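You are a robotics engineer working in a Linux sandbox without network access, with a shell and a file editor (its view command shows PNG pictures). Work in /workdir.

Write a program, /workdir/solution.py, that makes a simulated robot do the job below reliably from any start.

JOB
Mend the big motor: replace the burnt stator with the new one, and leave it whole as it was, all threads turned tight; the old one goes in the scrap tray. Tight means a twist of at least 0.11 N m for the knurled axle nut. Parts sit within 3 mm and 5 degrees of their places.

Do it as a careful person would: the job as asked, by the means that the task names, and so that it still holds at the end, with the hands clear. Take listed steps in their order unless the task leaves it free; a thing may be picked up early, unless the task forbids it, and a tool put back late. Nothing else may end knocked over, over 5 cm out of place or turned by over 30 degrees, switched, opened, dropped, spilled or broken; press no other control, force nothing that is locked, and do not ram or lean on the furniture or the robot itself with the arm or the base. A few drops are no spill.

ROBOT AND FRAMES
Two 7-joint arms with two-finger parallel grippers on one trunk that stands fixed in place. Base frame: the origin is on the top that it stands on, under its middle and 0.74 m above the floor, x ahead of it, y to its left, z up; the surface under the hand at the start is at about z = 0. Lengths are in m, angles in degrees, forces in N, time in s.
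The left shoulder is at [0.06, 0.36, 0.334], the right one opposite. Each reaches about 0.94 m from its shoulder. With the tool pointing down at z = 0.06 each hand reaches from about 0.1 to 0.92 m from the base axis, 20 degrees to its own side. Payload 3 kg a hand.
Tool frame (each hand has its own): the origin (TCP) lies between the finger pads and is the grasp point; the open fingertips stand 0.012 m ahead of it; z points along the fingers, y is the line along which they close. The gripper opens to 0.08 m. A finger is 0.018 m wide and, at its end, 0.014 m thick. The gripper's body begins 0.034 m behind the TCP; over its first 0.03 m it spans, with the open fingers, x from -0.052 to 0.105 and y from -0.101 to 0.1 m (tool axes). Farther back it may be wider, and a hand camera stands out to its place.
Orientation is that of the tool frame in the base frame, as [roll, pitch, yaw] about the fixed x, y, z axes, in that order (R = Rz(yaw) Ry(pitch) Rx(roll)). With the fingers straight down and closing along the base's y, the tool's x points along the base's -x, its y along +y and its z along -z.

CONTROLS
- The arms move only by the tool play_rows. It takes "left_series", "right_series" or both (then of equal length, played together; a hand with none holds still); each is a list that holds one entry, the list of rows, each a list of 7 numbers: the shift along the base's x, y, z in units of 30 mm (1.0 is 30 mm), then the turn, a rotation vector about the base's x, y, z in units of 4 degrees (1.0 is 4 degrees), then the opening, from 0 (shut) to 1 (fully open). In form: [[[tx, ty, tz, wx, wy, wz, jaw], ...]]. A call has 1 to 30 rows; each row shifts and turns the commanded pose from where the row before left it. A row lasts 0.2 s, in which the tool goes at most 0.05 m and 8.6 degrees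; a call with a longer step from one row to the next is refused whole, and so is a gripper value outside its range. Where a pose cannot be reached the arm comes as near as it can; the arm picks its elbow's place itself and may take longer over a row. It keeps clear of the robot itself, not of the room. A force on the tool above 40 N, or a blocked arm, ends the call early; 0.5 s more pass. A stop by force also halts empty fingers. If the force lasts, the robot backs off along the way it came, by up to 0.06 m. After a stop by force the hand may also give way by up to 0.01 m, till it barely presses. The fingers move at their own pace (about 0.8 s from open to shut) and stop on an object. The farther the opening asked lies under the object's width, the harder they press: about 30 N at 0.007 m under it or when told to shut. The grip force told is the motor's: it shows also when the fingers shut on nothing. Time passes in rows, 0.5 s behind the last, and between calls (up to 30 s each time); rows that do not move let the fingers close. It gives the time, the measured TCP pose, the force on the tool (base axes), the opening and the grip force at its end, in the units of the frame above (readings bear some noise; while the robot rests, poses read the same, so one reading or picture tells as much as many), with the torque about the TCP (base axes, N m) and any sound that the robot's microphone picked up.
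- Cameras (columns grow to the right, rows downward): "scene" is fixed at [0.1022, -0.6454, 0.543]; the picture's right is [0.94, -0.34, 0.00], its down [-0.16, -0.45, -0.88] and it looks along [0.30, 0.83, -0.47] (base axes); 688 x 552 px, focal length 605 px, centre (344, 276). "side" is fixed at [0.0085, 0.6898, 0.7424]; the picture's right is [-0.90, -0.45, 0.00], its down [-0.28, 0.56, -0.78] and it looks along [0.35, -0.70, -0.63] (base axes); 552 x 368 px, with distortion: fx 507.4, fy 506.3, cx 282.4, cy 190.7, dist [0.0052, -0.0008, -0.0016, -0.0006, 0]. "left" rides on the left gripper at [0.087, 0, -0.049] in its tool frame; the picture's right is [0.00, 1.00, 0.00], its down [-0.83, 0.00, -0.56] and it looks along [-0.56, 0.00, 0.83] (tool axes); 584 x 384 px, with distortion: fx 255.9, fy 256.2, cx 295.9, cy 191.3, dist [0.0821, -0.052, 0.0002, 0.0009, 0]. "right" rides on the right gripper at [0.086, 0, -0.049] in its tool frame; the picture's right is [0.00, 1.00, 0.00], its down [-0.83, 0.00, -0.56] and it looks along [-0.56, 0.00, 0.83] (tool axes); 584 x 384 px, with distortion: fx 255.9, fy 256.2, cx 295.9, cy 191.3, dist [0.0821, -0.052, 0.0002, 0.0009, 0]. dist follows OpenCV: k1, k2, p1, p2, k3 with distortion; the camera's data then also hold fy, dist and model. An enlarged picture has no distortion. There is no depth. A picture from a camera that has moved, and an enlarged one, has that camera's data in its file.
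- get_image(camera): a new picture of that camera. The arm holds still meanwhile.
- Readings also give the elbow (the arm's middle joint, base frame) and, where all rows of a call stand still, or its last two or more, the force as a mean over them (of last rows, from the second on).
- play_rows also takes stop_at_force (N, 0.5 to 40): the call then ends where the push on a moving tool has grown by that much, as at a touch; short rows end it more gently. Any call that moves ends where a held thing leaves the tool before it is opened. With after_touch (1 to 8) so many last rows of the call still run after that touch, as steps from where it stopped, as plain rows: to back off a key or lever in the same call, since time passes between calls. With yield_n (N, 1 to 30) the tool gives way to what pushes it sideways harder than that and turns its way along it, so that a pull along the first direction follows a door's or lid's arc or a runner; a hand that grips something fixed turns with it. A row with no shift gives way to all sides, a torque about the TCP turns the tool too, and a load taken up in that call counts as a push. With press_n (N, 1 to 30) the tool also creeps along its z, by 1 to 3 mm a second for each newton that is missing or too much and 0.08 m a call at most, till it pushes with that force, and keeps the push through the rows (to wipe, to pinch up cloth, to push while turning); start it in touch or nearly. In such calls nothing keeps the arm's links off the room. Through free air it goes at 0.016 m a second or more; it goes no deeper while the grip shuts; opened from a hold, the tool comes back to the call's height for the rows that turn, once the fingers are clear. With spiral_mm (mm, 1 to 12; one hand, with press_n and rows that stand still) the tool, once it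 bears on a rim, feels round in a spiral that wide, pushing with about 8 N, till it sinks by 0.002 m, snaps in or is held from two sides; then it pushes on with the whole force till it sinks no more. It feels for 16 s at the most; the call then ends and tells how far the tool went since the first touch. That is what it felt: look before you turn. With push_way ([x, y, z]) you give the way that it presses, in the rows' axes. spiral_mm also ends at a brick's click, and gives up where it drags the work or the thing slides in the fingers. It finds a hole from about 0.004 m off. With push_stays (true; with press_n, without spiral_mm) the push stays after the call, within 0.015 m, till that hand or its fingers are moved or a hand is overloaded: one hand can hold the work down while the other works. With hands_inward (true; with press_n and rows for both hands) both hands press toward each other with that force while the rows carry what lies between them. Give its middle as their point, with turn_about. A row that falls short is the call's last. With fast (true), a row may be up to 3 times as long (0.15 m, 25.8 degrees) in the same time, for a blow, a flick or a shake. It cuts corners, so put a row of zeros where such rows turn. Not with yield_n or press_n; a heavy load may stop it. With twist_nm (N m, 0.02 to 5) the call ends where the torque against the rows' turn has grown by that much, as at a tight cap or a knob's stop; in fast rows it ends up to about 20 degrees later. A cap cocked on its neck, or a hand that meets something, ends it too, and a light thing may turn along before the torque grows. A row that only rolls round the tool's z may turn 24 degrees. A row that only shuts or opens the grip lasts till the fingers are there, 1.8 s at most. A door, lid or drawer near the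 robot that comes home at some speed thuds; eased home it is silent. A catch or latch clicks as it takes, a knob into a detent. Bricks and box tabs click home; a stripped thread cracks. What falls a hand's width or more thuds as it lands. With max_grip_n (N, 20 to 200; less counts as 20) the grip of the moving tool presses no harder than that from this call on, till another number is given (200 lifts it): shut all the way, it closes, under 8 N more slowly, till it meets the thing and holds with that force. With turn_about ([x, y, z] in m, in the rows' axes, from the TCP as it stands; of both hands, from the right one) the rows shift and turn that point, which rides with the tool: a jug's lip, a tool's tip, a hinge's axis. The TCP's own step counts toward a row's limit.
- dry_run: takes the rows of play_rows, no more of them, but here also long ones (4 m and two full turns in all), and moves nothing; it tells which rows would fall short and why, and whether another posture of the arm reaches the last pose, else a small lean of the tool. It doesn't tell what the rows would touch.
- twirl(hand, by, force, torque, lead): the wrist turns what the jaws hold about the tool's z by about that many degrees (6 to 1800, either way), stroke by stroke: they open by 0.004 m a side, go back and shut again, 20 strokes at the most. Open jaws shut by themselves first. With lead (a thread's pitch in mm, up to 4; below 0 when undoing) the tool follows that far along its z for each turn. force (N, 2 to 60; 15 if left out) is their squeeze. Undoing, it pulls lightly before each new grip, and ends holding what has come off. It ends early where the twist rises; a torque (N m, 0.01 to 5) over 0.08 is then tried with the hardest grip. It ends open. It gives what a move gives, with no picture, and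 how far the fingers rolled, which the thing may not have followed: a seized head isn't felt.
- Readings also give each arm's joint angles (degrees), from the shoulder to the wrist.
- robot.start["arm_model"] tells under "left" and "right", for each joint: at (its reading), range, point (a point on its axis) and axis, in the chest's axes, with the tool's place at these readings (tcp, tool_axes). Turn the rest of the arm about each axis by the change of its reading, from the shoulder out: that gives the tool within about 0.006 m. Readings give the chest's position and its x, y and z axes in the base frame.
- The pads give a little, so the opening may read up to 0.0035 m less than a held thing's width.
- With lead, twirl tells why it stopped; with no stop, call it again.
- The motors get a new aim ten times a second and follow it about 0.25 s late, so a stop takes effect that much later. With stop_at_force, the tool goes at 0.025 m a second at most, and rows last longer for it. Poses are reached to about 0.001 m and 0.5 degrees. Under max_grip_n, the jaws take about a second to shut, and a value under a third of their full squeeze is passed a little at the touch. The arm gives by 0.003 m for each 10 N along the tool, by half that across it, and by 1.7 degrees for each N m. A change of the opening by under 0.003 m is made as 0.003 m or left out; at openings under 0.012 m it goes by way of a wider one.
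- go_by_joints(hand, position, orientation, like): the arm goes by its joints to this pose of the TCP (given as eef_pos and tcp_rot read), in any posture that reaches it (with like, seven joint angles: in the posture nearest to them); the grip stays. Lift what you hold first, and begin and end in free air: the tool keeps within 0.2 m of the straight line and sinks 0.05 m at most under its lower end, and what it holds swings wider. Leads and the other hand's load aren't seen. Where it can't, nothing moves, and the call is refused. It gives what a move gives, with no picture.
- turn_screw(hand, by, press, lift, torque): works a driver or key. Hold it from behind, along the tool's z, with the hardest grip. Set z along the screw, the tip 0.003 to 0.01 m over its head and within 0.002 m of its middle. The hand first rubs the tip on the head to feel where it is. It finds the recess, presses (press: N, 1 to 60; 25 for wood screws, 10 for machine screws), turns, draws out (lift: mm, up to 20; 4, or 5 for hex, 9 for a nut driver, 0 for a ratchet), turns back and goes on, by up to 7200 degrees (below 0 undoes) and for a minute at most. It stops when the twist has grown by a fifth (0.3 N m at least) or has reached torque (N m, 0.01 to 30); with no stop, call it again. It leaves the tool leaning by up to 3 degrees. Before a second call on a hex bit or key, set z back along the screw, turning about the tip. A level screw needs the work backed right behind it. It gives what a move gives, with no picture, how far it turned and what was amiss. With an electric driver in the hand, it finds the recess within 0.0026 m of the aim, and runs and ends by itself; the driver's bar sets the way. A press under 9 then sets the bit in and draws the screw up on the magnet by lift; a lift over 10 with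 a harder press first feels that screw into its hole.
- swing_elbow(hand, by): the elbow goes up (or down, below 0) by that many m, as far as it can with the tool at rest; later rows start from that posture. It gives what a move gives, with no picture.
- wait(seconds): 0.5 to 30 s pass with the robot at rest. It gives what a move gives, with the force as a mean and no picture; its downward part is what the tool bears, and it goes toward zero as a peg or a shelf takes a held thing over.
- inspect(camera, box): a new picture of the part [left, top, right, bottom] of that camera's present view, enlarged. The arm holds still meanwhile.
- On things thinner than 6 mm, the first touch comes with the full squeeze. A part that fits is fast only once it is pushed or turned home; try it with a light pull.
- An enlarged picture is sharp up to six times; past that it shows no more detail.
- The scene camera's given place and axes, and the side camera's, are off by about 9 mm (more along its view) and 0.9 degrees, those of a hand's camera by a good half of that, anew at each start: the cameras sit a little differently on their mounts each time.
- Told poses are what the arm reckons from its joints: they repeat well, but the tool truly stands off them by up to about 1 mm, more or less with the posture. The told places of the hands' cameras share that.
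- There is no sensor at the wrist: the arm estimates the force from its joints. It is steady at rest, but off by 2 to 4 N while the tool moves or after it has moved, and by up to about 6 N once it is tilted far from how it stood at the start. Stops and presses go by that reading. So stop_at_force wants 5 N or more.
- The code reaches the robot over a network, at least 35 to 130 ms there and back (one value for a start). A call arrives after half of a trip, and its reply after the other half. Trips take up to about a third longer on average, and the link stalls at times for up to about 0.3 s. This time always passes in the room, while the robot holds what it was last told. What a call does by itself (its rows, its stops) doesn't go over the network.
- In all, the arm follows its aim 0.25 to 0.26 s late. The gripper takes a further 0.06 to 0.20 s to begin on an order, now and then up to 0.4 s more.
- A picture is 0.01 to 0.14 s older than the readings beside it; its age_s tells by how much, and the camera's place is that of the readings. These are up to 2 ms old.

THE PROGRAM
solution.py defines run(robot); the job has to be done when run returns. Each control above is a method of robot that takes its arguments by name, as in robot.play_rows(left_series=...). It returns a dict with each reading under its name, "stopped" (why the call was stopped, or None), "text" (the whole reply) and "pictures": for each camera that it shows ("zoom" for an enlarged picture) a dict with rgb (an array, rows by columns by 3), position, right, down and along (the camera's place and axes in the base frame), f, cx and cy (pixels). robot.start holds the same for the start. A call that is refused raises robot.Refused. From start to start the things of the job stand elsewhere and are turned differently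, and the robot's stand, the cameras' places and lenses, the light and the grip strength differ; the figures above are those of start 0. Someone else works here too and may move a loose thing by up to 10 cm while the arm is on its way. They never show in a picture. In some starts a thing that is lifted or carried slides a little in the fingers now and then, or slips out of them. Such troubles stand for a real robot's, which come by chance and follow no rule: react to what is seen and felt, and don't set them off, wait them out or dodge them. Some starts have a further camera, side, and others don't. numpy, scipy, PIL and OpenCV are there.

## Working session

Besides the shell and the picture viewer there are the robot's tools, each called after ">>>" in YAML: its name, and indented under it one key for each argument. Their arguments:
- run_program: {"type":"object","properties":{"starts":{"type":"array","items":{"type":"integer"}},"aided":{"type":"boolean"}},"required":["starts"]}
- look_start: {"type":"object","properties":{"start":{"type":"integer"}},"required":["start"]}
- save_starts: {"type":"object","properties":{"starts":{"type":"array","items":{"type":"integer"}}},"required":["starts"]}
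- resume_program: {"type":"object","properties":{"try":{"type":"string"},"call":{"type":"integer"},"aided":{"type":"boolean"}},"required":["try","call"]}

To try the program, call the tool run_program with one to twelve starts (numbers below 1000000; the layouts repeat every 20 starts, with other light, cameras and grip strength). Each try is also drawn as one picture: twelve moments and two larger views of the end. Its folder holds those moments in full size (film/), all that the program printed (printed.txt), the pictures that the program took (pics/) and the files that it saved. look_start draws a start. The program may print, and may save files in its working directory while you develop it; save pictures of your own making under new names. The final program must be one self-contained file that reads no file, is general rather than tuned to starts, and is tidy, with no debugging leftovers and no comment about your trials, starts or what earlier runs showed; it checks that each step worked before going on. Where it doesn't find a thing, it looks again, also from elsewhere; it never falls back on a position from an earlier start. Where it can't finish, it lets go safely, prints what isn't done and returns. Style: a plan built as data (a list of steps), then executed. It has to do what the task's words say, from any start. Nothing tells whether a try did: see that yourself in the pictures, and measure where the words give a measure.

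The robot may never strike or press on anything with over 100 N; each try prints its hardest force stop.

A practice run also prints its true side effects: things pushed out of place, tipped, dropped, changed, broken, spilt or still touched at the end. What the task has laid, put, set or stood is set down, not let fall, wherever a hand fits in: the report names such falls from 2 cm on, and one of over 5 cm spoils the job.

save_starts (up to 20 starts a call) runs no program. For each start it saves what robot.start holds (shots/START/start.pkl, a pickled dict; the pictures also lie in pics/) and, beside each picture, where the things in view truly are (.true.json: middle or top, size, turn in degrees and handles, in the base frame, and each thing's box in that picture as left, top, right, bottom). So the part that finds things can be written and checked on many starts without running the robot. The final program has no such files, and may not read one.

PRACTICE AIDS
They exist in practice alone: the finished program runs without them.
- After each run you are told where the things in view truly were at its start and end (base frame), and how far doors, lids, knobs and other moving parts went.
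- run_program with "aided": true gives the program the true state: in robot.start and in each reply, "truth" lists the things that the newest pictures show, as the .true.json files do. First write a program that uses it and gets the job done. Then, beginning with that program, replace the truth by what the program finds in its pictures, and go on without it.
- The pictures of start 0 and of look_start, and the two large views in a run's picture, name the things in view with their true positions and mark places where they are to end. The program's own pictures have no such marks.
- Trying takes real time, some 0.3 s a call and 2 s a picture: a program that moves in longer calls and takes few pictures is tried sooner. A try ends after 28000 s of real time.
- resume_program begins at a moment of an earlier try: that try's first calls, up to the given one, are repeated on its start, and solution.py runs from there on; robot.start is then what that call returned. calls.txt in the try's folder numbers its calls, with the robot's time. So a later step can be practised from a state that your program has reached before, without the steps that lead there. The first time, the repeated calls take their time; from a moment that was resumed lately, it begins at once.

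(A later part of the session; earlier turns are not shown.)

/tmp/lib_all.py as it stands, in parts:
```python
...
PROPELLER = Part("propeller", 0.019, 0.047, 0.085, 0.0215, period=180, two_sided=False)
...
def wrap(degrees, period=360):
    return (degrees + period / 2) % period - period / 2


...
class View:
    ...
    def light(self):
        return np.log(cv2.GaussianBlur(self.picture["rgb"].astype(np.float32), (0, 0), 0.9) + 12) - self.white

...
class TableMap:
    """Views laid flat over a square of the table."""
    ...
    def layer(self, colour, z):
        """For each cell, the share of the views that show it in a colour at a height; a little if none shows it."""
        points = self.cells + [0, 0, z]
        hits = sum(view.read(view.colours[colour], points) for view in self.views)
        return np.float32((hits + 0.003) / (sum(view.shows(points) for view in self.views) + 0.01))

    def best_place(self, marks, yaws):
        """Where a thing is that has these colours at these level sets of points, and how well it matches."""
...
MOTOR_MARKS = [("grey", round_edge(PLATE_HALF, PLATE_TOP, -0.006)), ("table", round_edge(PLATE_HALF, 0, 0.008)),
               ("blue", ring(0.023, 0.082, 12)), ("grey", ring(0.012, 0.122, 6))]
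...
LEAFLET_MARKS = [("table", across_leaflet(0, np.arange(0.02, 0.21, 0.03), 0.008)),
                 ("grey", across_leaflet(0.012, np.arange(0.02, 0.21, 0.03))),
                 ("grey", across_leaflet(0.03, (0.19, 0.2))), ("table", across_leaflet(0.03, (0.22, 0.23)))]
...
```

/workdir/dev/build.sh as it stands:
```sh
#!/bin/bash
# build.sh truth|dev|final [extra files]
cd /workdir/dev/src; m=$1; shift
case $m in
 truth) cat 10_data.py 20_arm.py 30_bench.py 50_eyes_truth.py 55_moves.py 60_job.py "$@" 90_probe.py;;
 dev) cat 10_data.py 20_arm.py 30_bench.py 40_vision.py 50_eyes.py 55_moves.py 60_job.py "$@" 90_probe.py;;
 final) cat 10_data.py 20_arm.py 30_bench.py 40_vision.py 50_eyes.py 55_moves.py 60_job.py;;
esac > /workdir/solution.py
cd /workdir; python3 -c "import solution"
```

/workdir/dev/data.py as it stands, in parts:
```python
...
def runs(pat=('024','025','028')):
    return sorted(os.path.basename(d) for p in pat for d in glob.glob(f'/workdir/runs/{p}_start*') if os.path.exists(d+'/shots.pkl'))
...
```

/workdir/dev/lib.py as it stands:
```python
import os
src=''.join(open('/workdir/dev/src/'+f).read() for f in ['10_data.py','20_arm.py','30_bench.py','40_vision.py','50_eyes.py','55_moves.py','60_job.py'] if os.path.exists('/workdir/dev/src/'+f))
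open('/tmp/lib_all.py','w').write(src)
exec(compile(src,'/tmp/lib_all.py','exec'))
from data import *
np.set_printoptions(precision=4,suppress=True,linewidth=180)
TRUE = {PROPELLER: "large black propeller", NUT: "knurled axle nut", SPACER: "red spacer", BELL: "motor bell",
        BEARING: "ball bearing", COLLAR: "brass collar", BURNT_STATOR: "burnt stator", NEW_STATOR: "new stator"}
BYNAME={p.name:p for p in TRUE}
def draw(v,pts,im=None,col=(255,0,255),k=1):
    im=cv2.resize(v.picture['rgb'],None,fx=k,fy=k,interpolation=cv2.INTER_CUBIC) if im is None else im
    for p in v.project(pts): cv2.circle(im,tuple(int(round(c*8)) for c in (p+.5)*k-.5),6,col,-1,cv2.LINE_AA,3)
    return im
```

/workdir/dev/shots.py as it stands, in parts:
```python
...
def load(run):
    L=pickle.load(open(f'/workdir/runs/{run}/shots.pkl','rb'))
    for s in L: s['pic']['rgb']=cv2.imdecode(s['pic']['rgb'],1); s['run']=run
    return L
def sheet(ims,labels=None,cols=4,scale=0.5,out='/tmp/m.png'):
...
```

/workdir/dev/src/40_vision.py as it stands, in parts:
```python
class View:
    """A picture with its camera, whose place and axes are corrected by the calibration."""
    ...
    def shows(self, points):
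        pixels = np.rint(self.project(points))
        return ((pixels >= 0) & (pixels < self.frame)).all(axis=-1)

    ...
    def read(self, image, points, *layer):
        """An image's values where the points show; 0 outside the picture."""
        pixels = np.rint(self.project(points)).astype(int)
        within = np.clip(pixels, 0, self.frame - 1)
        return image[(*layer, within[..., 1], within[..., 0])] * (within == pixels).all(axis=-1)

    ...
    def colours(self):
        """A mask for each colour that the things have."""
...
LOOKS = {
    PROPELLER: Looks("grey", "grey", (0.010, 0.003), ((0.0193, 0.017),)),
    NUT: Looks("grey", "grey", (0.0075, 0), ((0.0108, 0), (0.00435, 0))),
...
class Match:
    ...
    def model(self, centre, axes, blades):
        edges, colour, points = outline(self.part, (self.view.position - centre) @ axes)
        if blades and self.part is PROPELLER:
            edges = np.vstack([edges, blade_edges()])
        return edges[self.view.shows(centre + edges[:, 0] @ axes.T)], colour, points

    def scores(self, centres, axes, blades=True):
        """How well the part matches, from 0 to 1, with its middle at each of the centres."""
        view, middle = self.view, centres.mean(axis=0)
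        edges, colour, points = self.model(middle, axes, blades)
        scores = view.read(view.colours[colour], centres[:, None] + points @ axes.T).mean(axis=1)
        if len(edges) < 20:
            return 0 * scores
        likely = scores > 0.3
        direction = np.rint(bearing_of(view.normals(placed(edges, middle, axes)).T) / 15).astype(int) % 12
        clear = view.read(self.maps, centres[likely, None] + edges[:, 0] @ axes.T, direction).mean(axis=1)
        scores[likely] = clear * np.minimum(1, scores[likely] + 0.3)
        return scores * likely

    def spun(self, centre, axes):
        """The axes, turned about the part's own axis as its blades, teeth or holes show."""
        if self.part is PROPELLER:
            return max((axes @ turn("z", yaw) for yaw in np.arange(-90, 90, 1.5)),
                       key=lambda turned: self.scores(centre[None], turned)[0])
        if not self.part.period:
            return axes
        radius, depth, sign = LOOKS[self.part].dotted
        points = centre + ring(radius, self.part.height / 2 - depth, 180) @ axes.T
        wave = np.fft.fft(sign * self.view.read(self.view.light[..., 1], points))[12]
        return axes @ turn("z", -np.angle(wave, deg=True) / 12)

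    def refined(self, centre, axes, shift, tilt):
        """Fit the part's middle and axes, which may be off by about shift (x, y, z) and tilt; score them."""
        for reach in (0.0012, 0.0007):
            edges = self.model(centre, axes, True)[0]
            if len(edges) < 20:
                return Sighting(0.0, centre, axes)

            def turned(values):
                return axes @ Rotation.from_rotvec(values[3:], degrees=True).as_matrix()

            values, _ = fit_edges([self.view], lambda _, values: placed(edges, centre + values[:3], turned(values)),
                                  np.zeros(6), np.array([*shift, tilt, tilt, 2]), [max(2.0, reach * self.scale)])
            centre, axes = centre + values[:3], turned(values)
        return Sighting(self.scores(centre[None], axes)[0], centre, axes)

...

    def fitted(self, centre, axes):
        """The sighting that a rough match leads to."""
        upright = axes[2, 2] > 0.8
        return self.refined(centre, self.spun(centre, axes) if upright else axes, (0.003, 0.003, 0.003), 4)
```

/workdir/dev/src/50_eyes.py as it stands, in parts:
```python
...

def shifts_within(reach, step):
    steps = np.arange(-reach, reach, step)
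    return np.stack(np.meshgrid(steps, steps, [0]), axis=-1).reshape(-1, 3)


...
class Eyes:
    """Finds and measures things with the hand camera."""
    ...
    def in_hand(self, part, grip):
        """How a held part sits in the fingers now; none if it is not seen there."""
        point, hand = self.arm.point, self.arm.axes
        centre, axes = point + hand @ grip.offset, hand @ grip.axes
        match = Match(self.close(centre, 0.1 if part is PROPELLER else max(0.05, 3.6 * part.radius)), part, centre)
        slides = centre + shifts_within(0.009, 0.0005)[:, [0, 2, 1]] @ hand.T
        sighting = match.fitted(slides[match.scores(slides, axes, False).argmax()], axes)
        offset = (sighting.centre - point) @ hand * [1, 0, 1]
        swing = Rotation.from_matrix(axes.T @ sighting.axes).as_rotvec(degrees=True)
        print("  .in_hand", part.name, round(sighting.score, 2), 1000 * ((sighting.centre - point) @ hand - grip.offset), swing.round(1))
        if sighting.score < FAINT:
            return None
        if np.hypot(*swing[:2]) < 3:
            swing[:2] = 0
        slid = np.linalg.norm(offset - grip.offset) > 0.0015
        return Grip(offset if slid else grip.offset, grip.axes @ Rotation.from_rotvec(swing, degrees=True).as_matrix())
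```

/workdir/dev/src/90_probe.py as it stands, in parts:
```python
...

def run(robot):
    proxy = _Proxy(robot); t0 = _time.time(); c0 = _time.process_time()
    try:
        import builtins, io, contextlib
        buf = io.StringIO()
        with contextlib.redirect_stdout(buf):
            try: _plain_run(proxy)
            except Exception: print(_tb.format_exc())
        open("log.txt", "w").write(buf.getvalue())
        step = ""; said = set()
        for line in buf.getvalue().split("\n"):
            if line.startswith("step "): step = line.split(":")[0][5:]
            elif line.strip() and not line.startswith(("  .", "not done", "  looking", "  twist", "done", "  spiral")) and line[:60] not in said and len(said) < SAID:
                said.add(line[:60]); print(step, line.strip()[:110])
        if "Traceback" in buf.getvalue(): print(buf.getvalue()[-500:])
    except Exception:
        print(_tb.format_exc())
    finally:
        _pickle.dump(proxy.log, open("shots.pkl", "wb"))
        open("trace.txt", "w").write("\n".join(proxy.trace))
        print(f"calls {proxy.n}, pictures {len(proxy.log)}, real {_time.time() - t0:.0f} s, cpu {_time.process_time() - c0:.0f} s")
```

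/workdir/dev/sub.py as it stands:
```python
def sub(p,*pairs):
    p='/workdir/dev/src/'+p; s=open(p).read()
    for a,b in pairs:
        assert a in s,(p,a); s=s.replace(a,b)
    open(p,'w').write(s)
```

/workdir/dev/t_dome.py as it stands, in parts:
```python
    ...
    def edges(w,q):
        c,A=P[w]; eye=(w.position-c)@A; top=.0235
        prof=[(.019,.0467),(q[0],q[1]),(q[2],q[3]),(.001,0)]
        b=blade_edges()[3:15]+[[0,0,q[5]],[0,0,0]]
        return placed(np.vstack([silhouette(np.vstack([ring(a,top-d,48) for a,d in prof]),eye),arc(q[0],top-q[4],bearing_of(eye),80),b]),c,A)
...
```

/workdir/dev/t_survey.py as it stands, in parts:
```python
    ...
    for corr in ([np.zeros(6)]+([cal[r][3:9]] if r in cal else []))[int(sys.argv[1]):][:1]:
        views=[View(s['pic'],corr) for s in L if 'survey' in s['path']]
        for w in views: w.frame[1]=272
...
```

View /tmp/m.png

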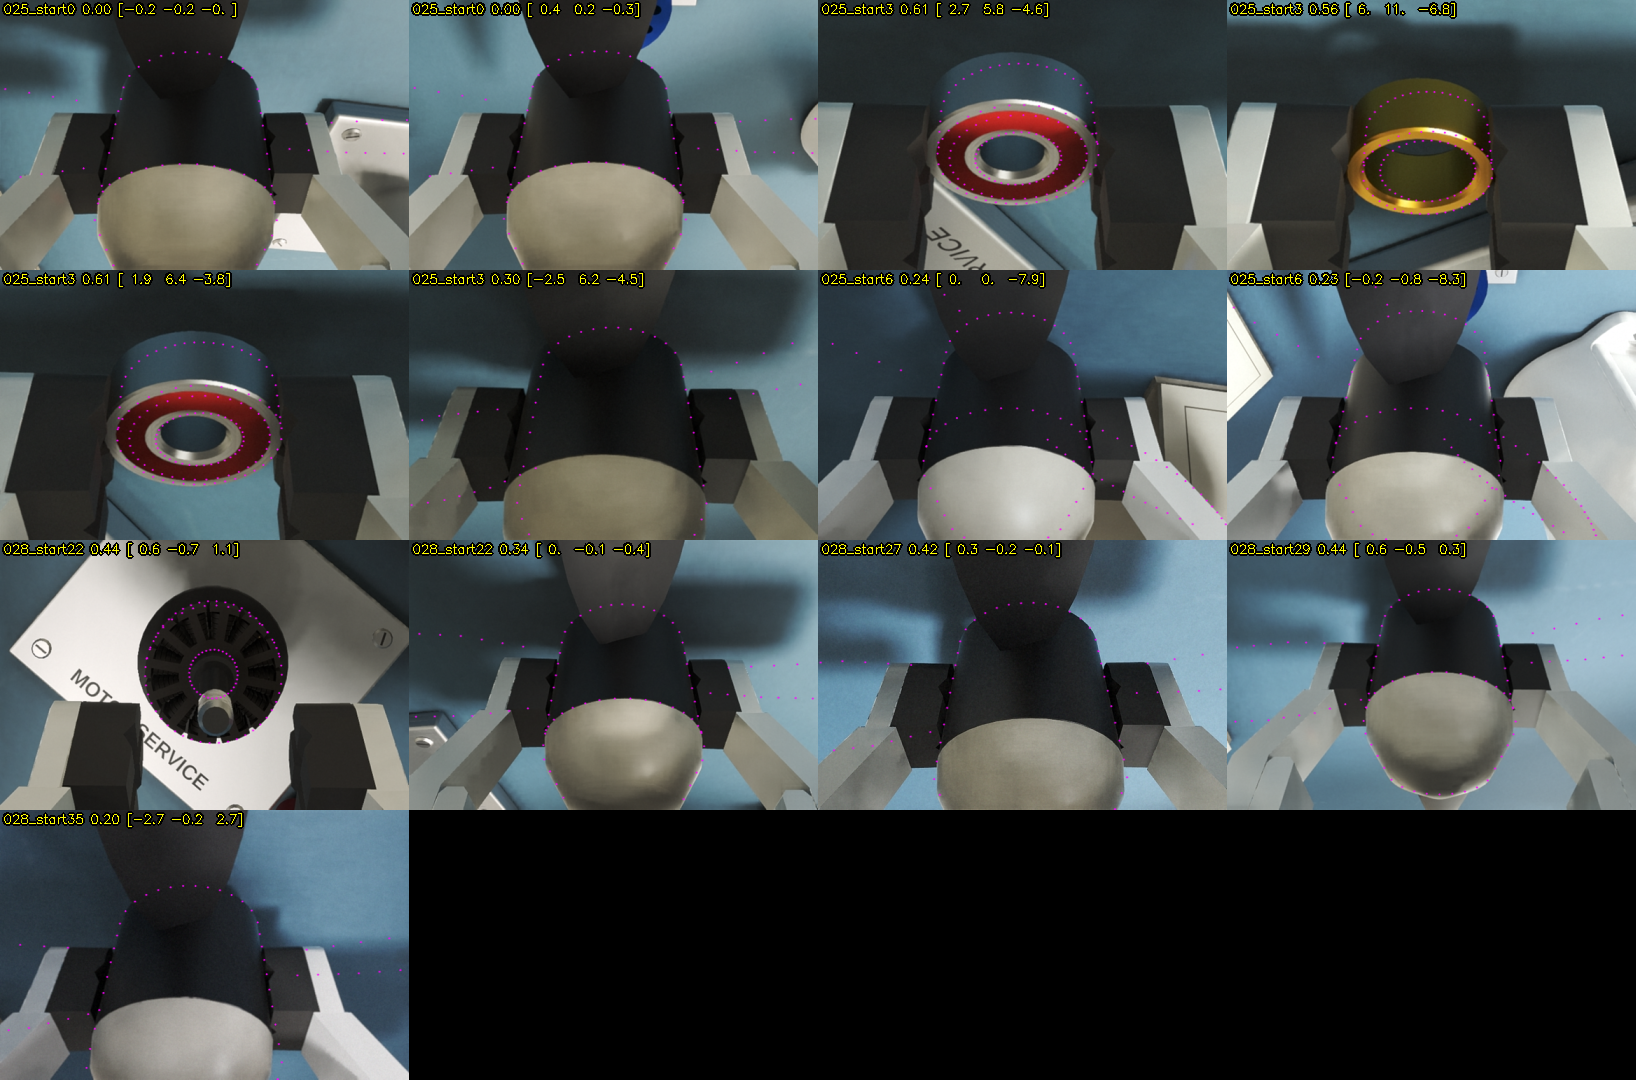

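```bash
cd /workdir/dev; python3 - <<'E'
from sub import sub
sub('40_vision.py',
("(0.010, 0.003), ((0.0193","(0.017, 0.011), ((0.0193"),
('''        return edges[self.view.shows(centre + edges[:, 0] @ axes.T)], colour, points
''','''        shown = [self.view.shows(centre + spots @ axes.T) for spots in (edges[:, 0], points)]
        return edges[shown[0]], colour, points[shown[1]]
'''),
('''        scores = view.read(view.colours[colour], centres[:, None] + points @ axes.T).mean(axis=1)
        if len(edges) < 20:
            return 0 * scores
''','''        if len(edges) < 20 or not len(points):
            return np.zeros(len(centres))
        scores = view.read(view.colours[colour], centres[:, None] + points @ axes.T).mean(axis=1)
'''),
("def spun(self, centre, axes):","def spun(self, centre, axes, sweep=90):"),("np.arange(-90, 90, 1.5)","np.arange(-sweep, sweep, 1.5)"),
('''    def fitted(self, centre, axes):
        """The sighting that a rough match leads to."""
        upright = axes[2, 2] > 0.8
        return self.refined(centre, self.spun(centre, axes) if upright else axes, (0.003, 0.003, 0.003), 4)
''',''),
('''    def refined(self, centre, axes, shift, tilt):
        """Fit the part's middle and axes, which may be off by about shift (x, y, z) and tilt; score them."""
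        for reach in (0.0012, 0.0007):
''','''    def fitted(self, centre, axes, sweep=90):
        """The sighting that a rough match leads to."""
        if axes[2, 2] > 0.8:
            axes = self.spun(centre, axes, sweep)
        for reach in (0.0012, 0.0009, 0.0006):
'''),
("np.array([*shift, tilt, tilt, 2])","np.array([0.003] * 3 + [4] * 3)"))
sub('50_eyes.py',
('''def shifts_within(reach, step):
    steps = np.arange(-reach, reach, step)
    return np.stack(np.meshgrid(steps, steps, [0]), axis=-1).reshape(-1, 3)
''','''def shifts_within(reach, step, zs=(0,)):
    steps = np.arange(-reach, reach, step)
    return np.stack(np.meshgrid(steps, steps, zs), axis=-1).reshape(-1, 3)
'''),
("0.1 if part is PROPELLER else max(0.05","0.13 if part is PROPELLER else max(0.05"),
('''        slides = centre + shifts_within(0.009, 0.0005)[:, [0, 2, 1]] @ hand.T
        sighting = match.fitted(slides[match.scores(slides, axes, False).argmax()], axes)
''','''        slides = centre + shifts_within(0.003, 0.0005, np.arange(-0.012, 0.004, 0.0005))
        sighting = match.fitted(slides[match.scores(slides, axes, False).argmax()], axes, sweep=15)
'''))
s=open('src/90_probe.py').read()
s=s.replace('''def run(robot):
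    proxy''','''_TRUE = {"propeller": "large black propeller", "knurled nut": "knurled axle nut", "bell": "motor bell", "bearing": "ball bearing"}
def _true(eyes, part):
    for t in eyes.arm.robot.log[-1]["truth"] or []:
        if t["name"] == _TRUE.get(part.name, part.name): return np.array([*t["centre"][:2], np.mean(t["foot_top_z"])]), t
    return None, None
_measure, _in_hand = Eyes.measure, Eyes.in_hand
def _m(self, part, place):
    p = _measure(self, part, place); c, t = _true(self, part)
    print("  .place", self.arm.robot.n, part.name, p and (p.centre, round(p.yaw), round(p.tip), p.mounted), t and (t["centre"], t["yaw"], t["tilt"]))
    if t and p and (np.linalg.norm(p.centre - c) > 0.0035 or abs(wrap(p.tip - t["tilt"], 180)) > 8 and abs(p.tip + t["tilt"] - 180) > 8): print("  WRONG", self.arm.robot.n, part.name, 1000 * (p.centre - c), round(p.tip), t["tilt"])
    if t and not p and np.linalg.norm(place.centre - c) < 0.012: print("  MISSED", self.arm.robot.n, part.name, t["tilt"])
    return p
def _h(self, part, grip):
    g = _in_hand(self, part, grip); c, t = _true(self, part)
    if t:
        off = (c - self.arm.point) @ self.arm.axes; print("  .truehand", part.name, 1000 * (off - grip.offset), t["tilt"])
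        if g and np.linalg.norm(off - g.offset) > 0.003: print("  HANDWRONG", self.arm.robot.n, part.name, 1000 * (g.offset - off))
        if not g and np.linalg.norm(off - grip.offset) < 0.01: print("  HANDMISSED", self.arm.robot.n, part.name)
    return g
Eyes.measure, Eyes.in_hand = _m, _h


def run(robot):
    proxy''')
open('src/90_probe.py','w').write(s)
s=open('t_survey.py').read().replace("views=[View(s['pic'],corr) for s in L if 'survey' in s['path']]","views=[View(s['pic'],corr,np.array([.01,0,-.02],'f')) for s in L if 'survey' in s['path']]")
open('t_survey.py','w').write(s)
E
python3 t_survey.py 0 | tr -s ' '; ./build.sh dev
```

```text
4_start0 | 0.70 [ -1 -11] 0 | 0.65 [ 7 -1] 0 | 0.76 [-88 -96] 46 (8) far 0.47 0.4s
4_start1 | 0.70 [ 7 -3] 0 | 0.63 [5 2] 6 | 0.77 [-123 -73] 47 (-5) far 0.47 0.3s
4_start11 | 0.70 [ 1 -1] 0 | 0.67 [0 2] 2 | 0.82 [ 283 -457] 14 (-14) far 0.45 0.3s
4_start14 | 0.72 [-1 -5] 0 | 0.69 [ 5 -3] -88 | 0.90 [ 0 -4] 0 (14) far 0.48 0.3s
4_start17 | 0.72 [11 5] 0 | 0.67 [12 5] 7 | 0.78 [-108 -80] 48 (0) far 0.45 0.3s
4_start2 | 0.72 [3 3] 0 | 0.64 [-2 -2] 5 | 0.74 [-221 -186] -39 (-9) far 0.46 0.3s
4_start3 | 0.69 [-3 -1] 0 | 0.67 [ 0 -9] 88 | 0.81 [ 247 -408] 6 (-6) far 0.46 0.3s
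4_start4 | 0.70 [3 1] 0 | 0.66 [ -8 -10] 88 | 0.76 [-292 -50] 37 (-7) far 0.47 0.3s
4_start5 | 0.71 [ 3 -7] 0 | 0.70 [ 4 -1] -6 | 0.75 [ -15 -103] 53 (-5) far 0.46 0.3s
4_start6 | 0.69 [11 -3] 0 | 0.69 [9 4] 4 | 0.96 [10 4] -1 (9) far 0.45 0.3s
4_start8 | 0.69 [-7 -1] 0 | 0.67 [-2 -3] -5 | 0.78 [-99 -96] 59 (-17) far 0.47 0.3s
4_start9 | 0.69 [-7 3] 0 | 0.67 [-4 -3] 0 | 0.78 [ 244 -353] -5 (5) far 0.45 0.3s
8_start21 | 0.70 [ 7 -3] 0 | 0.70 [9 6] 1 | 0.77 [-119 -69] 47 (-5) far 0.45 0.3s
8_start22 | 0.71 [-1 3] 0 | 0.60 [-14 -2] 25 | 0.74 [-285 -210] -29 (-9) far 0.45 0.3s
8_start24 | 0.72 [7 5] 0 | 0.70 [8 6] -2 | 0.73 [-288 -54] 37 (-7) far 0.45 0.3s
8_start27 | 0.74 [-5 1] 0 | 0.71 [-1 -4] 2 | 0.78 [ -92 -128] 68 (-20) far 0.47 0.3s
8_start28 | 0.69 [-7 3] 0 | 0.67 [-2 -3] -90 | 0.76 [-107 -85] 55 (-17) far 0.45 0.3s
8_start29 | 0.69 [-7 7] 0 | 0.64 [-8 -3] 0 | 0.78 [-80 -89] 45 (5) far 0.44 0.3s
8_start30 | 0.69 [-7 3] 0 | 0.64 [-5 -6] -1 | 0.81 [ 250 -382] -7 (9) far 0.44 0.3s
8_start34 | 0.62 [-5 3] 0 | 0.67 [-3 -3] 2 | 0.95 [-8 4] 0 (14) far 0.45 0.3s
8_start35 | 0.72 [-1 -9] 0 | 0.65 [ 6 -3] -5 | 0.78 [-76 -68] 30 (16) far 0.47 0.3s
8_start37 | 0.72 [3 1] 0 | 0.70 [4 1] 7 | 0.79 [-112 -88] 48 (0) far 0.45 0.3s
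```

>>> run_program:
  starts: [41,42,47,54,46,57]
  aided: true

```text
start 41: the program ran to its end; ended at 441 s after 236 calls; force stops 0; side effects: lift stator burnt is still touched; picture: runs/029_start41/film.png
truly, at the start (base frame, m): new stator middle [0.31, -0.095, 0.007], turned 17.0 degrees; motor bell middle [0.291, 0.078, 0.07], turned -90.0 degrees; large black propeller middle [0.291, 0.077, 0.108], turned -90.0 degrees; lift scrap top [0.173, -0.12, 0.004], turned -106.0 degrees; motor leaflet middle [0.59, -0.021, 0.133], turned -95.0 degrees
truly, at the end (base frame, m): new stator middle [0.31, -0.095, 0.007], turned 17.0 degrees; brass collar middle [0.275, -0.021, 0.004], turned -80.0 degrees; ball bearing middle [0.387, -0.009, 0.004], turned -80.0 degrees; motor bell middle [0.282, 0.192, 0.02], turned -61.0 degrees; knurled axle nut middle [0.19, 0.077, 0.006], turned -154.0 degrees; large black propeller middle [0.376, 0.175, 0.024], turned -80.0 degrees; burnt stator middle [0.172, -0.121, 0.116], turned -108.0 degrees; lift scrap top [0.173, -0.12, 0.004], turned -106.0 degrees; scrap tray middle [0.173, -0.12, 0.014], turned -106.0 degrees; main board middle [0.326, -0.493, 0.019], turned -2.0 degrees; motor leaflet middle [0.59, -0.021, 0.133], turned -95.0 degrees
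11 stopped: the tray does not stay where it is seen
calls 236, pictures 42, real 300 s, cpu 12 s

start 42: the program ran to its end; ended at 502 s after 291 calls; force stops 0; side effects: none; picture: runs/029_start42/film.png
truly, at the start (base frame, m): new stator middle [0.273, 0.089, 0.007], turned -86.0 degrees; motor bell middle [0.291, 0.228, 0.07], turned -90.0 degrees; large black propeller middle [0.291, 0.228, 0.108], turned -90.0 degrees; lift scrap top [0.368, 0.02, 0.004], turned -90.0 degrees; motor leaflet middle [0.491, 0.321, 0.133], turned -99.0 degrees; scrap tray middle [0.368, 0.02, 0.014], turned -90.0 degrees
truly, at the end (base frame, m): new stator middle [0.273, 0.089, 0.007], turned -86.0 degrees; brass collar middle [0.478, 0.019, 0.004], turned -100.0 degrees; ball bearing middle [0.475, 0.079, 0.004], turned -114.0 degrees; motor bell middle [0.132, 0.124, 0.02], turned -140.0 degrees; knurled axle nut middle [0.343, 0.33, 0.006], turned -153.0 degrees; large black propeller middle [0.205, 0.13, 0.024], turned -80.0 degrees; burnt stator middle [0.367, 0.019, 0.011], turned -85.0 degrees; lift scrap top [0.368, 0.02, 0.004], turned -90.0 degrees; main board middle [0.333, -0.341, 0.019], turned -8.0 degrees; blue stick gimbal middle [0.246, -0.447, 0.025], turned -95.0 degrees; transmitter face shell middle [0.381, -0.482, 0.019], turned -88.0 degrees; red stick gimbal middle [0.246, -0.532, 0.025], turned -86.0 degrees; transmitter back shell middle [0.291, -0.697, 0.026], turned -90.0 degrees; scrap tray middle [0.368, 0.02, 0.014], turned -90.0 degrees
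4 WRONG 55 new stator [  43.4987 -435.6554   17.5   ] 90 0
12 WRONG 211 new stator [  32.2767 -438.3824   21.5   ] 90 0
12 WRONG 216 new stator [  28.6935 -437.2281   17.5   ] 90 0
12 WRONG 221 new stator [  15.7499 -436.1589   13.5   ] 90 0
12 WRONG 226 new stator [  27.2333 -437.4929   17.5   ] 90 0
12 WRONG 231 new stator [  37.6141 -438.9853   21.5   ] 90 0
12 WRONG 236 new stator [  29.6519 -438.6715   21.5   ] 90 0
12 WRONG 240 new stator [  28.9019 -438.544    21.5   ] 90 0
12 new stator: the fingers shut to 0.0000 m
calls 291, pictures 52, real 301 s, cpu 18 s

start 47: the program ran to its end; ended at 21 s after 19 calls; force stops 0; side effects: none; picture: runs/029_start47/film.png
truly, at the start (base frame, m): new stator middle [0.246, 0.2, 0.007], turned -68.0 degrees; motor bell middle [0.291, 0.078, 0.07], turned -90.0 degrees; large black propeller middle [0.291, 0.078, 0.108], turned -90.0 degrees; lift scrap top [0.291, -0.17, 0.004], turned 78.0 degrees; motor leaflet middle [0.561, 0.057, 0.133], turned -110.0 degrees; scrap tray middle [0.291, -0.17, 0.014], turned 78.0 degrees
truly, at the end (base frame, m): new stator middle [0.246, 0.2, 0.007], turned -68.0 degrees; motor bell middle [0.291, 0.078, 0.07], turned -90.0 degrees; large black propeller middle [0.291, 0.078, 0.108], turned -90.0 degrees; lift scrap top [0.291, -0.17, 0.004], turned 78.0 degrees; motor leaflet middle [0.561, 0.057, 0.133], turned -110.0 degrees
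3 stopped: the motor could not be measured
calls 19, pictures 4, real 18 s, cpu 1 s

start 54: the program ran to its end; ended at 717 s after 321 calls; force stops 0; side effects: none; picture: runs/029_start54/film.png
truly, at the start (base frame, m): new stator middle [0.186, 0.064, 0.007], turned -61.0 degrees; motor bell middle [0.191, 0.228, 0.07], turned -90.0 degrees; large black propeller middle [0.191, 0.227, 0.108], turned -90.0 degrees; lift scrap top [0.237, -0.051, 0.004], turned -107.0 degrees; motor leaflet middle [0.412, 0.321, 0.133], turned -76.0 degrees
truly, at the end (base frame, m): new stator middle [0.186, 0.064, 0.007], turned -61.0 degrees; ball bearing middle [0.286, 0.196, 0.004], turned -160.0 degrees; motor bell middle [0.084, 0.153, 0.02], turned -20.0 degrees; red spacer middle [0.23, 0.12, 0.007], turned -100.0 degrees; knurled axle nut middle [0.137, 0.092, 0.006], turned -72.0 degrees; large black propeller middle [0.366, 0.008, 0.024], turned -60.0 degrees; burnt stator middle [0.238, -0.053, 0.011], turned -127.0 degrees; lift scrap top [0.237, -0.051, 0.004], turned -107.0 degrees; main board middle [0.226, -0.343, 0.019], turned -2.0 degrees; blue stick gimbal middle [0.146, -0.448, 0.025], turned -95.0 degrees; transmitter face shell middle [0.281, -0.482, 0.019], turned -88.0 degrees; red stick gimbal middle [0.146, -0.532, 0.025], turned -86.0 degrees; scrap tray middle [0.237, -0.051, 0.014], turned -107.0 degrees; transmitter back shell middle [0.191, -0.697, 0.026], turned -90.0 degrees
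4 WRONG 47 new stator [  32.0242 -410.7702   17.5   ] 90 0
8 MISSED 164 bell 0
12 WRONG 239 new stator [  28.0268 -414.1345   17.5   ] 90 0
12 WRONG 243 new stator [  25.5936 -414.424    17.5   ] 90 0
12 new stator: the fingers met something on their way down
12 WRONG 251 new stator [  14.3031 -412.6333   13.5   ] 90 0
12 WRONG 266 new stator [  16.3375 -413.4605   13.5   ] 90 0
12 WRONG 279 new stator [  21.219  -407.0316   17.5   ] 90 0
12 WRONG 290 new stator [  32.9633 -403.5633   17.5   ] 90 0
calls 321, pictures 49, real 401 s, cpu 17 s

start 46: the program ran to its end; ended at 807 s after 418 calls; force stops 0; side effects: none; picture: runs/029_start46/film.png
truly, at the start (base frame, m): new stator middle [0.098, -0.04, 0.007], turned -47.0 degrees; motor bell middle [0.191, 0.178, 0.07], turned -90.0 degrees; large black propeller middle [0.191, 0.178, 0.108], turned -90.0 degrees; lift scrap top [0.225, -0.014, 0.004], turned -84.0 degrees; motor leaflet middle [0.432, 0.133, 0.133], turned -81.0 degrees
truly, at the end (base frame, m): new stator middle [0.098, -0.04, 0.007], turned -47.0 degrees; brass collar middle [0.297, 0.077, 0.004], turned -160.0 degrees; ball bearing middle [0.138, 0.075, 0.004], turned -100.0 degrees; motor bell middle [0.252, 0.292, 0.02], turned -140.0 degrees; red spacer middle [0.288, 0.146, 0.007], turned -160.0 degrees; knurled axle nut middle [0.191, 0.077, 0.006], turned -139.0 degrees; large black propeller middle [0.343, -0.16, 0.024], turned -160.0 degrees; burnt stator middle [0.225, -0.016, 0.011], turned -119.0 degrees; lift scrap top [0.225, -0.014, 0.004], turned -84.0 degrees; main board middle [0.207, -0.397, 0.019], turned -5.0 degrees; blue stick gimbal middle [0.146, -0.497, 0.025], turned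 -95.0 degrees; transmitter face shell middle [0.281, -0.532, 0.019], turned -88.0 degrees; transmitter back shell middle [0.191, -0.747, 0.026], turned -90.0 degrees; scrap tray middle [0.225, -0.014, 0.014], turned -84.0 degrees
4 WRONG 57 new stator [ 120.372  -356.3226   17.5   ] 90 0
6 knurled nut: it slipped out of the fingers
6 WRONG 102 knurled nut [-0.5095 -1.3912 -7.    ] 0 0
12 new stator: the arm fell short
12 WRONG 260 new stator [ 127.1261 -346.938    21.5   ] 90 0
12 WRONG 265 new stator [ 138.9344 -348.527    17.5   ] 90 0
12 WRONG 270 new stator [ 141.2782 -348.2516   17.5   ] 90 0
12 new stator: the fingers shut to 0.0000 m
12 WRONG 280 new stator [ 131.2823 -352.1111   21.5   ] 90 0
calls 418, pictures 60, real 427 s, cpu 17 s

start 57: the program ran to its end; ended at 194 s after 1944 calls; force stops 0; side effects: none; picture: runs/029_start57/film.png
truly, at the start (base frame, m): new stator middle [0.124, 0.126, 0.007], turned -16.0 degrees; motor bell middle [0.291, 0.278, 0.07], turned -90.0 degrees; large black propeller middle [0.291, 0.278, 0.108], turned -90.0 degrees; lift scrap top [0.234, 0.033, 0.004], turned 158.0 degrees; motor leaflet middle [0.595, 0.194, 0.133], turned -90.0 degrees
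truly, at the end (base frame, m): new stator middle [0.124, 0.126, 0.007], turned -16.0 degrees; motor bell middle [0.291, 0.278, 0.07], turned -90.0 degrees; large black propeller middle [0.291, 0.278, 0.108], turned -90.0 degrees; burnt stator middle [0.291, 0.278, 0.056], turned -90.0 degrees; lift scrap top [0.234, 0.033, 0.004], turned 158.0 degrees; scrap tray middle [0.234, 0.033, 0.014], turned 158.0 degrees; motor leaflet middle [0.595, 0.194, 0.133], turned -90.0 degrees
4 stopped: the new stator is nowhere to be seen
calls 1944, pictures 35, real 445 s, cpu 19 s
```

```bash
cd /workdir/runs; grep -h "survey\|calibrate " 029_*/log.txt | grep -v step | cut -c1-170; grep -h "\.tray" 029_start41/log.txt | cut -c1-110; for s in 42 54 46 57; do grep -A8 "step 4" 029_start$s/log.txt | grep measure; done; grep -B2 -A8 "MISSED" 029_start54/log.txt | cut -c1-160| head -14; grep -A7 "slipped" 029_start46/log.txt | head -12 | cut -c1-160; cd ../dev; python3 - <<'E'
from lib import *
ims=[];lab=[]
for r in runs(('029',)):
    L=load(r); views=[View(s['pic'],np.zeros(6),np.array([.01,0,-.02],'f')) for s in L if 'survey' in s['path']]
    for w in views: w.frame[1]=272
    m=TableMap(views,(.35,.05),.6,.004)
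    im=np.ascontiguousarray(np.dstack([m.layer('red',.028),m.layer('table',0),m.layer('grey',0)])*255).astype(np.uint8)
    q,p=m.best_place(LEAFLET_MARKS,range(-60,61,2))
    for c,pts in LEAFLET_MARKS:
        for x in pts@p.axes.T+p.centre: i,j=np.rint((x-m.cells[0,0])[:2]/.004).astype(int); cv2.circle(im,(j,i),1,(255,255,255),-1)
    ims.append(im[::-1,::-1]); lab.append(f"{r} {q:.2f}")
sheet(ims,lab,3,1.3)
E
```

```text
  .survey 0.95471656 0.6525149 0.64651084
  .calibrate 6 0.7583333333333333 [ 0.2901  0.0779 -0.1596 -0.1932  0.0032  0.006  -0.007   0.0053 -0.011   0.0066]
  .survey 0.97891355 0.6769114 0.696104
  .survey 0.77543235 0.7143313 0.69506687
  .calibrate 6 0.7704545454545455 [ 0.2908  0.2269  0.0665  0.0307 -0.0002 -0.0026 -0.0023  0.0039 -0.0114 -0.0038]
  .survey 0.7766928 0.6981134 0.7246563
  .survey 0.9546088 0.68032426 0.7079116
  .calibrate 6 0.759090909090909 [ 0.1905  0.1766 -0.1488 -0.167   0.0007 -0.0003  0.0023 -0.0026  0.0003  0.0012]
  .survey 0.951597 0.68578696 0.7036576
  .survey 0.94334096 0.64539117 0.59292716
not done: calibrate the hand camera on the motor; find the new stator; pull off the propeller; unscrew the knurled nut; take off the red spacer; take off the bell; take o
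  .survey 0.8398124 0.6432878 0.6944641
  .calibrate 4 0.7727272727272727 [ 0.191   0.2265 -0.1403 -0.1242 -0.0028 -0.0029  0.0094  0.0053 -0.0091 -0.0037]
  .survey 0.94420123 0.674079 0.703286
  .survey 0.9566075 0.6163065 0.70252854
  .calibrate 6 0.7568181818181818 [ 0.2899  0.2773  0.2227  0.1994  0.004  -0.0045  0.007   0.0021  0.0029 -0.0106]
  .survey 0.97639215 0.6595598 0.7206518
  .tray 0.59600645 Place(centre=array([ 0.1558, -0.1782,  0.    ]), yaw=75.0, tip=0.0, mounted=False)
  .tray 0.49801964 Place(centre=array([ 0.1942, -0.2879,  0.    ]), yaw=-90.0, tip=0.0, mounted=False)
  .tray 0.6063523 Place(centre=array([ 0.1734, -0.122 ,  0.    ]), yaw=72.0, tip=0.0, mounted=False)
  .tray 0.5905502 Place(centre=array([ 0.154 , -0.1822,  0.    ]), yaw=75.0, tip=0.0, mounted=False)
  .tray 0.59295535 Place(centre=array([ 0.1179, -0.1041,  0.    ]), yaw=75.0, tip=0.0, mounted=False)
  .tray 0.49801964 Place(centre=array([ 0.0077, -0.1749,  0.    ]), yaw=-90.0, tip=0.0, mounted=False)
  .tray 0.77424186 Place(centre=array([ 0.1712, -0.1198,  0.    ]), yaw=75.0, tip=0.0, mounted=False)
  .tray 0.58661467 Place(centre=array([ 0.1139, -0.1016,  0.    ]), yaw=72.0, tip=0.0, mounted=False)
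  .tray 0.49801964 Place(centre=array([ 0.0068, -0.1628,  0.    ]), yaw=-90.0, tip=0.0, mounted=False)
  .tray 0.80079657 Place(centre=array([ 0.1721, -0.1196,  0.    ]), yaw=72.0, tip=0.0, mounted=False)
  .tray 0.5881252 Place(centre=array([ 0.155 , -0.1823,  0.    ]), yaw=75.0, tip=0.0, mounted=False)
  .measure new stator [np.float64(0.35), np.float64(0.35), np.float64(0.28), np.float64(0.18), np.float64(0.26)]
  .measure propeller [np.float64(0.65)]
  .measure new stator [np.float64(0.52)]
  .measure propeller [np.float64(0.67)]
  .measure new stator [np.float64(0.27), np.float64(0.27), np.float64(0.21), np.float64(0.24), np.float64(0.18)]
  .measure new stator [np.float64(0.33), np.float64(0.33), np.float64(0.16)]
  .measure propeller [np.float64(0.67)]
  .measure new stator [np.float64(0.18), np.float64(0.15), np.float64(0.19), np.float64(0.14)]
  .measure new stator [np.float64(0.12), np.float64(0.12), np.float64(0.22), np.float64(0.24), np.float64(0.21)]
  .measure new stator [np.float64(0.0), np.float64(0.2), np.float64(0.0), np.float64(0.0)]
  .measure new stator [np.float64(0.0), np.float64(0.25), np.float64(0.29), np.float64(0.23), np.float64(0.24)]
  .measure bell [np.float64(0.0), np.float64(0.28), np.float64(0.24), np.float64(0.25), np.float64(0.23)]
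  .place 164 bell None ([0.084, 0.153, 0.02], -20.0, 0)
  MISSED 164 bell 0
  looking for the bell
  .measure bell [np.float64(0.65)]
  .place 170 bell (array([0.084, 0.151, 0.02 ]), 8, 0, False) ([0.084, 0.153, 0.02], -20.0, 0)
step 9: take off the bearing
  .measure bearing [np.float64(0.73)]
  .place 175 bearing (array([0.191 , 0.2265, 0.076 ]), -2, 0, True) ([0.191, 0.227, 0.076], -90.0, 0)
  .in_hand bearing 0.73 [ 1.1554 -0.9146  0.0049] [0.1 0.3 3.9]
  .truehand bearing [-0.0914  0.0038  0.8005] 1
  knurled nut: it slipped out of the fingers
  looking for the knurled nut
  .measure knurled nut [np.float64(0.62)]
  .place 102 knurled nut (array([0.1905, 0.1766, 0.105 ]), -1, 0, True) ([0.191, 0.178, 0.112], -71.0, 0)
  WRONG 102 knurled nut [-0.5095 -1.3912 -7.    ] 0 0
  .measure knurled nut [np.float64(0.59)]
  .place 107 knurled nut (array([0.1905, 0.1766, 0.1133]), -2, 0, True) ([0.191, 0.178, 0.112], -71.0, 0)
  .measure knurled nut [np.float64(0.6)]
```

View /tmp/m.png

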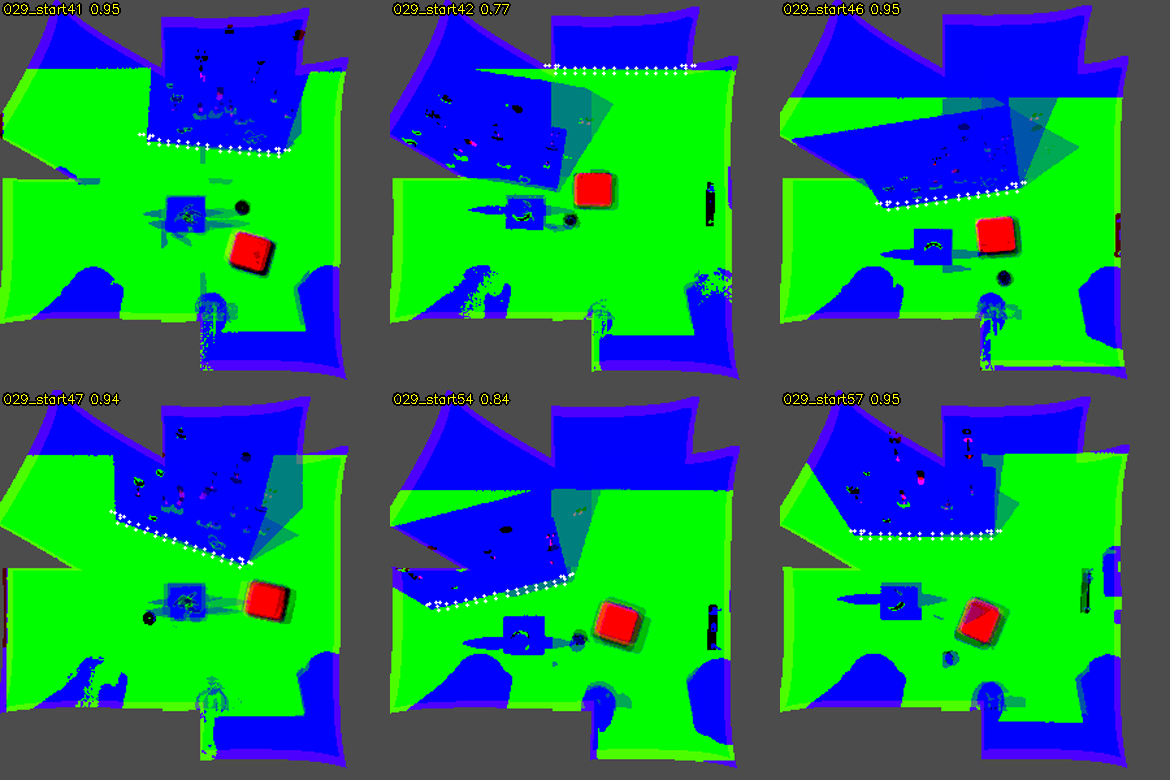

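```bash
cd /workdir/dev; python3 - <<'E'
from lib import *
L=load('029_start47'); 
w=View(L[0]['pic'],np.zeros(6)); l=w.light[w.picture['rgb'].max(-1)<240]; b=l[l.min(1)>=np.percentile(l.min(1),97)]; wh=np.median(b-b[:,1:2],0); print(wh)
views=[View(s['pic'],np.zeros(6),wh) for s in L[:4]]
for w in views: w.frame[1]=272
m=TableMap(views,(.35,.05),.6,.004); print(m.best_place(MOTOR_MARKS,range(-90,90,10)),m.far_edge,m.best_place(LEAFLET_MARKS,range(-60,61,2)))
ims=[s['pic']['rgb'] for s in L[:2]]+[cv2.cvtColor(np.uint8(views[0].colours['table']*255),8)]; lab=['47']*3
L=load('029_start57'); S=[s for s in L if 'find' in s['path'] and 'measure' not in s['path']]
print([(s['n'],s['pic']['position'].round(2)) if hasattr(s['pic']['position'],'round') else (s['n'],np.round(s['pic']['position'],2)) for s in S])
ims+=[s['pic']['rgb'] for s in S[:9]]; lab+=[str(s['n']) for s in S[:9]]
L=load('029_start41'); S=[s for s in L if 'find_tray' in s['path']][:3]; ims+=[s['pic']['rgb'] for s in S]; lab+=['tray']*3
L=load('029_start54'); ims+=[s['pic']['rgb'] for s in L if s['n']==164]; lab+=['bell']
sheet(ims,lab,4,.62)
E
```

```text
[-0.0192  0.      0.0023]
(np.float32(0.59292716), Place(centre=array([0.078, 0.338, 0.   ]), yaw=-50.0, tip=0.0, mounted=False)) 0.7480000000000009 (np.float32(0.9432499), Place(centre=array([0.478, 0.094, 0.   ]), yaw=-20.0, tip=0.0, mounted=False))
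[(175, array([0.3 , 0.22, 0.28])), (321, array([0.3 , 0.22, 0.28])), (368, array([0.3 , 0.22, 0.28])), (514, array([0.3 , 0.22, 0.28])), (620, array([0.3 , 0.22, 0.28])), (756, array([0.3 , 0.22, 0.28])), (902, array([0.3 , 0.22, 0.28])), (903, array([0.3 , 0.22, 0.28])), (1049, array([0.3 , 0.22, 0.28])), (1115, array([0.3 , 0.22, 0.28])), (1261, array([0.3 , 0.22, 0.28])), (1394, array([0.3 , 0.22, 0.28])), (1465, array([0.3 , 0.22, 0.28])), (1563, array([0.3 , 0.22, 0.28])), (1710, array([0.3 , 0.22, 0.28])), (1721, array([0.3 , 0.22, 0.28])), (1797, array([0.3 , 0.22, 0.28])), (1943, array([0.3 , 0.22, 0.28])), (1944, array([0.3 , 0.22, 0.28]))]
```

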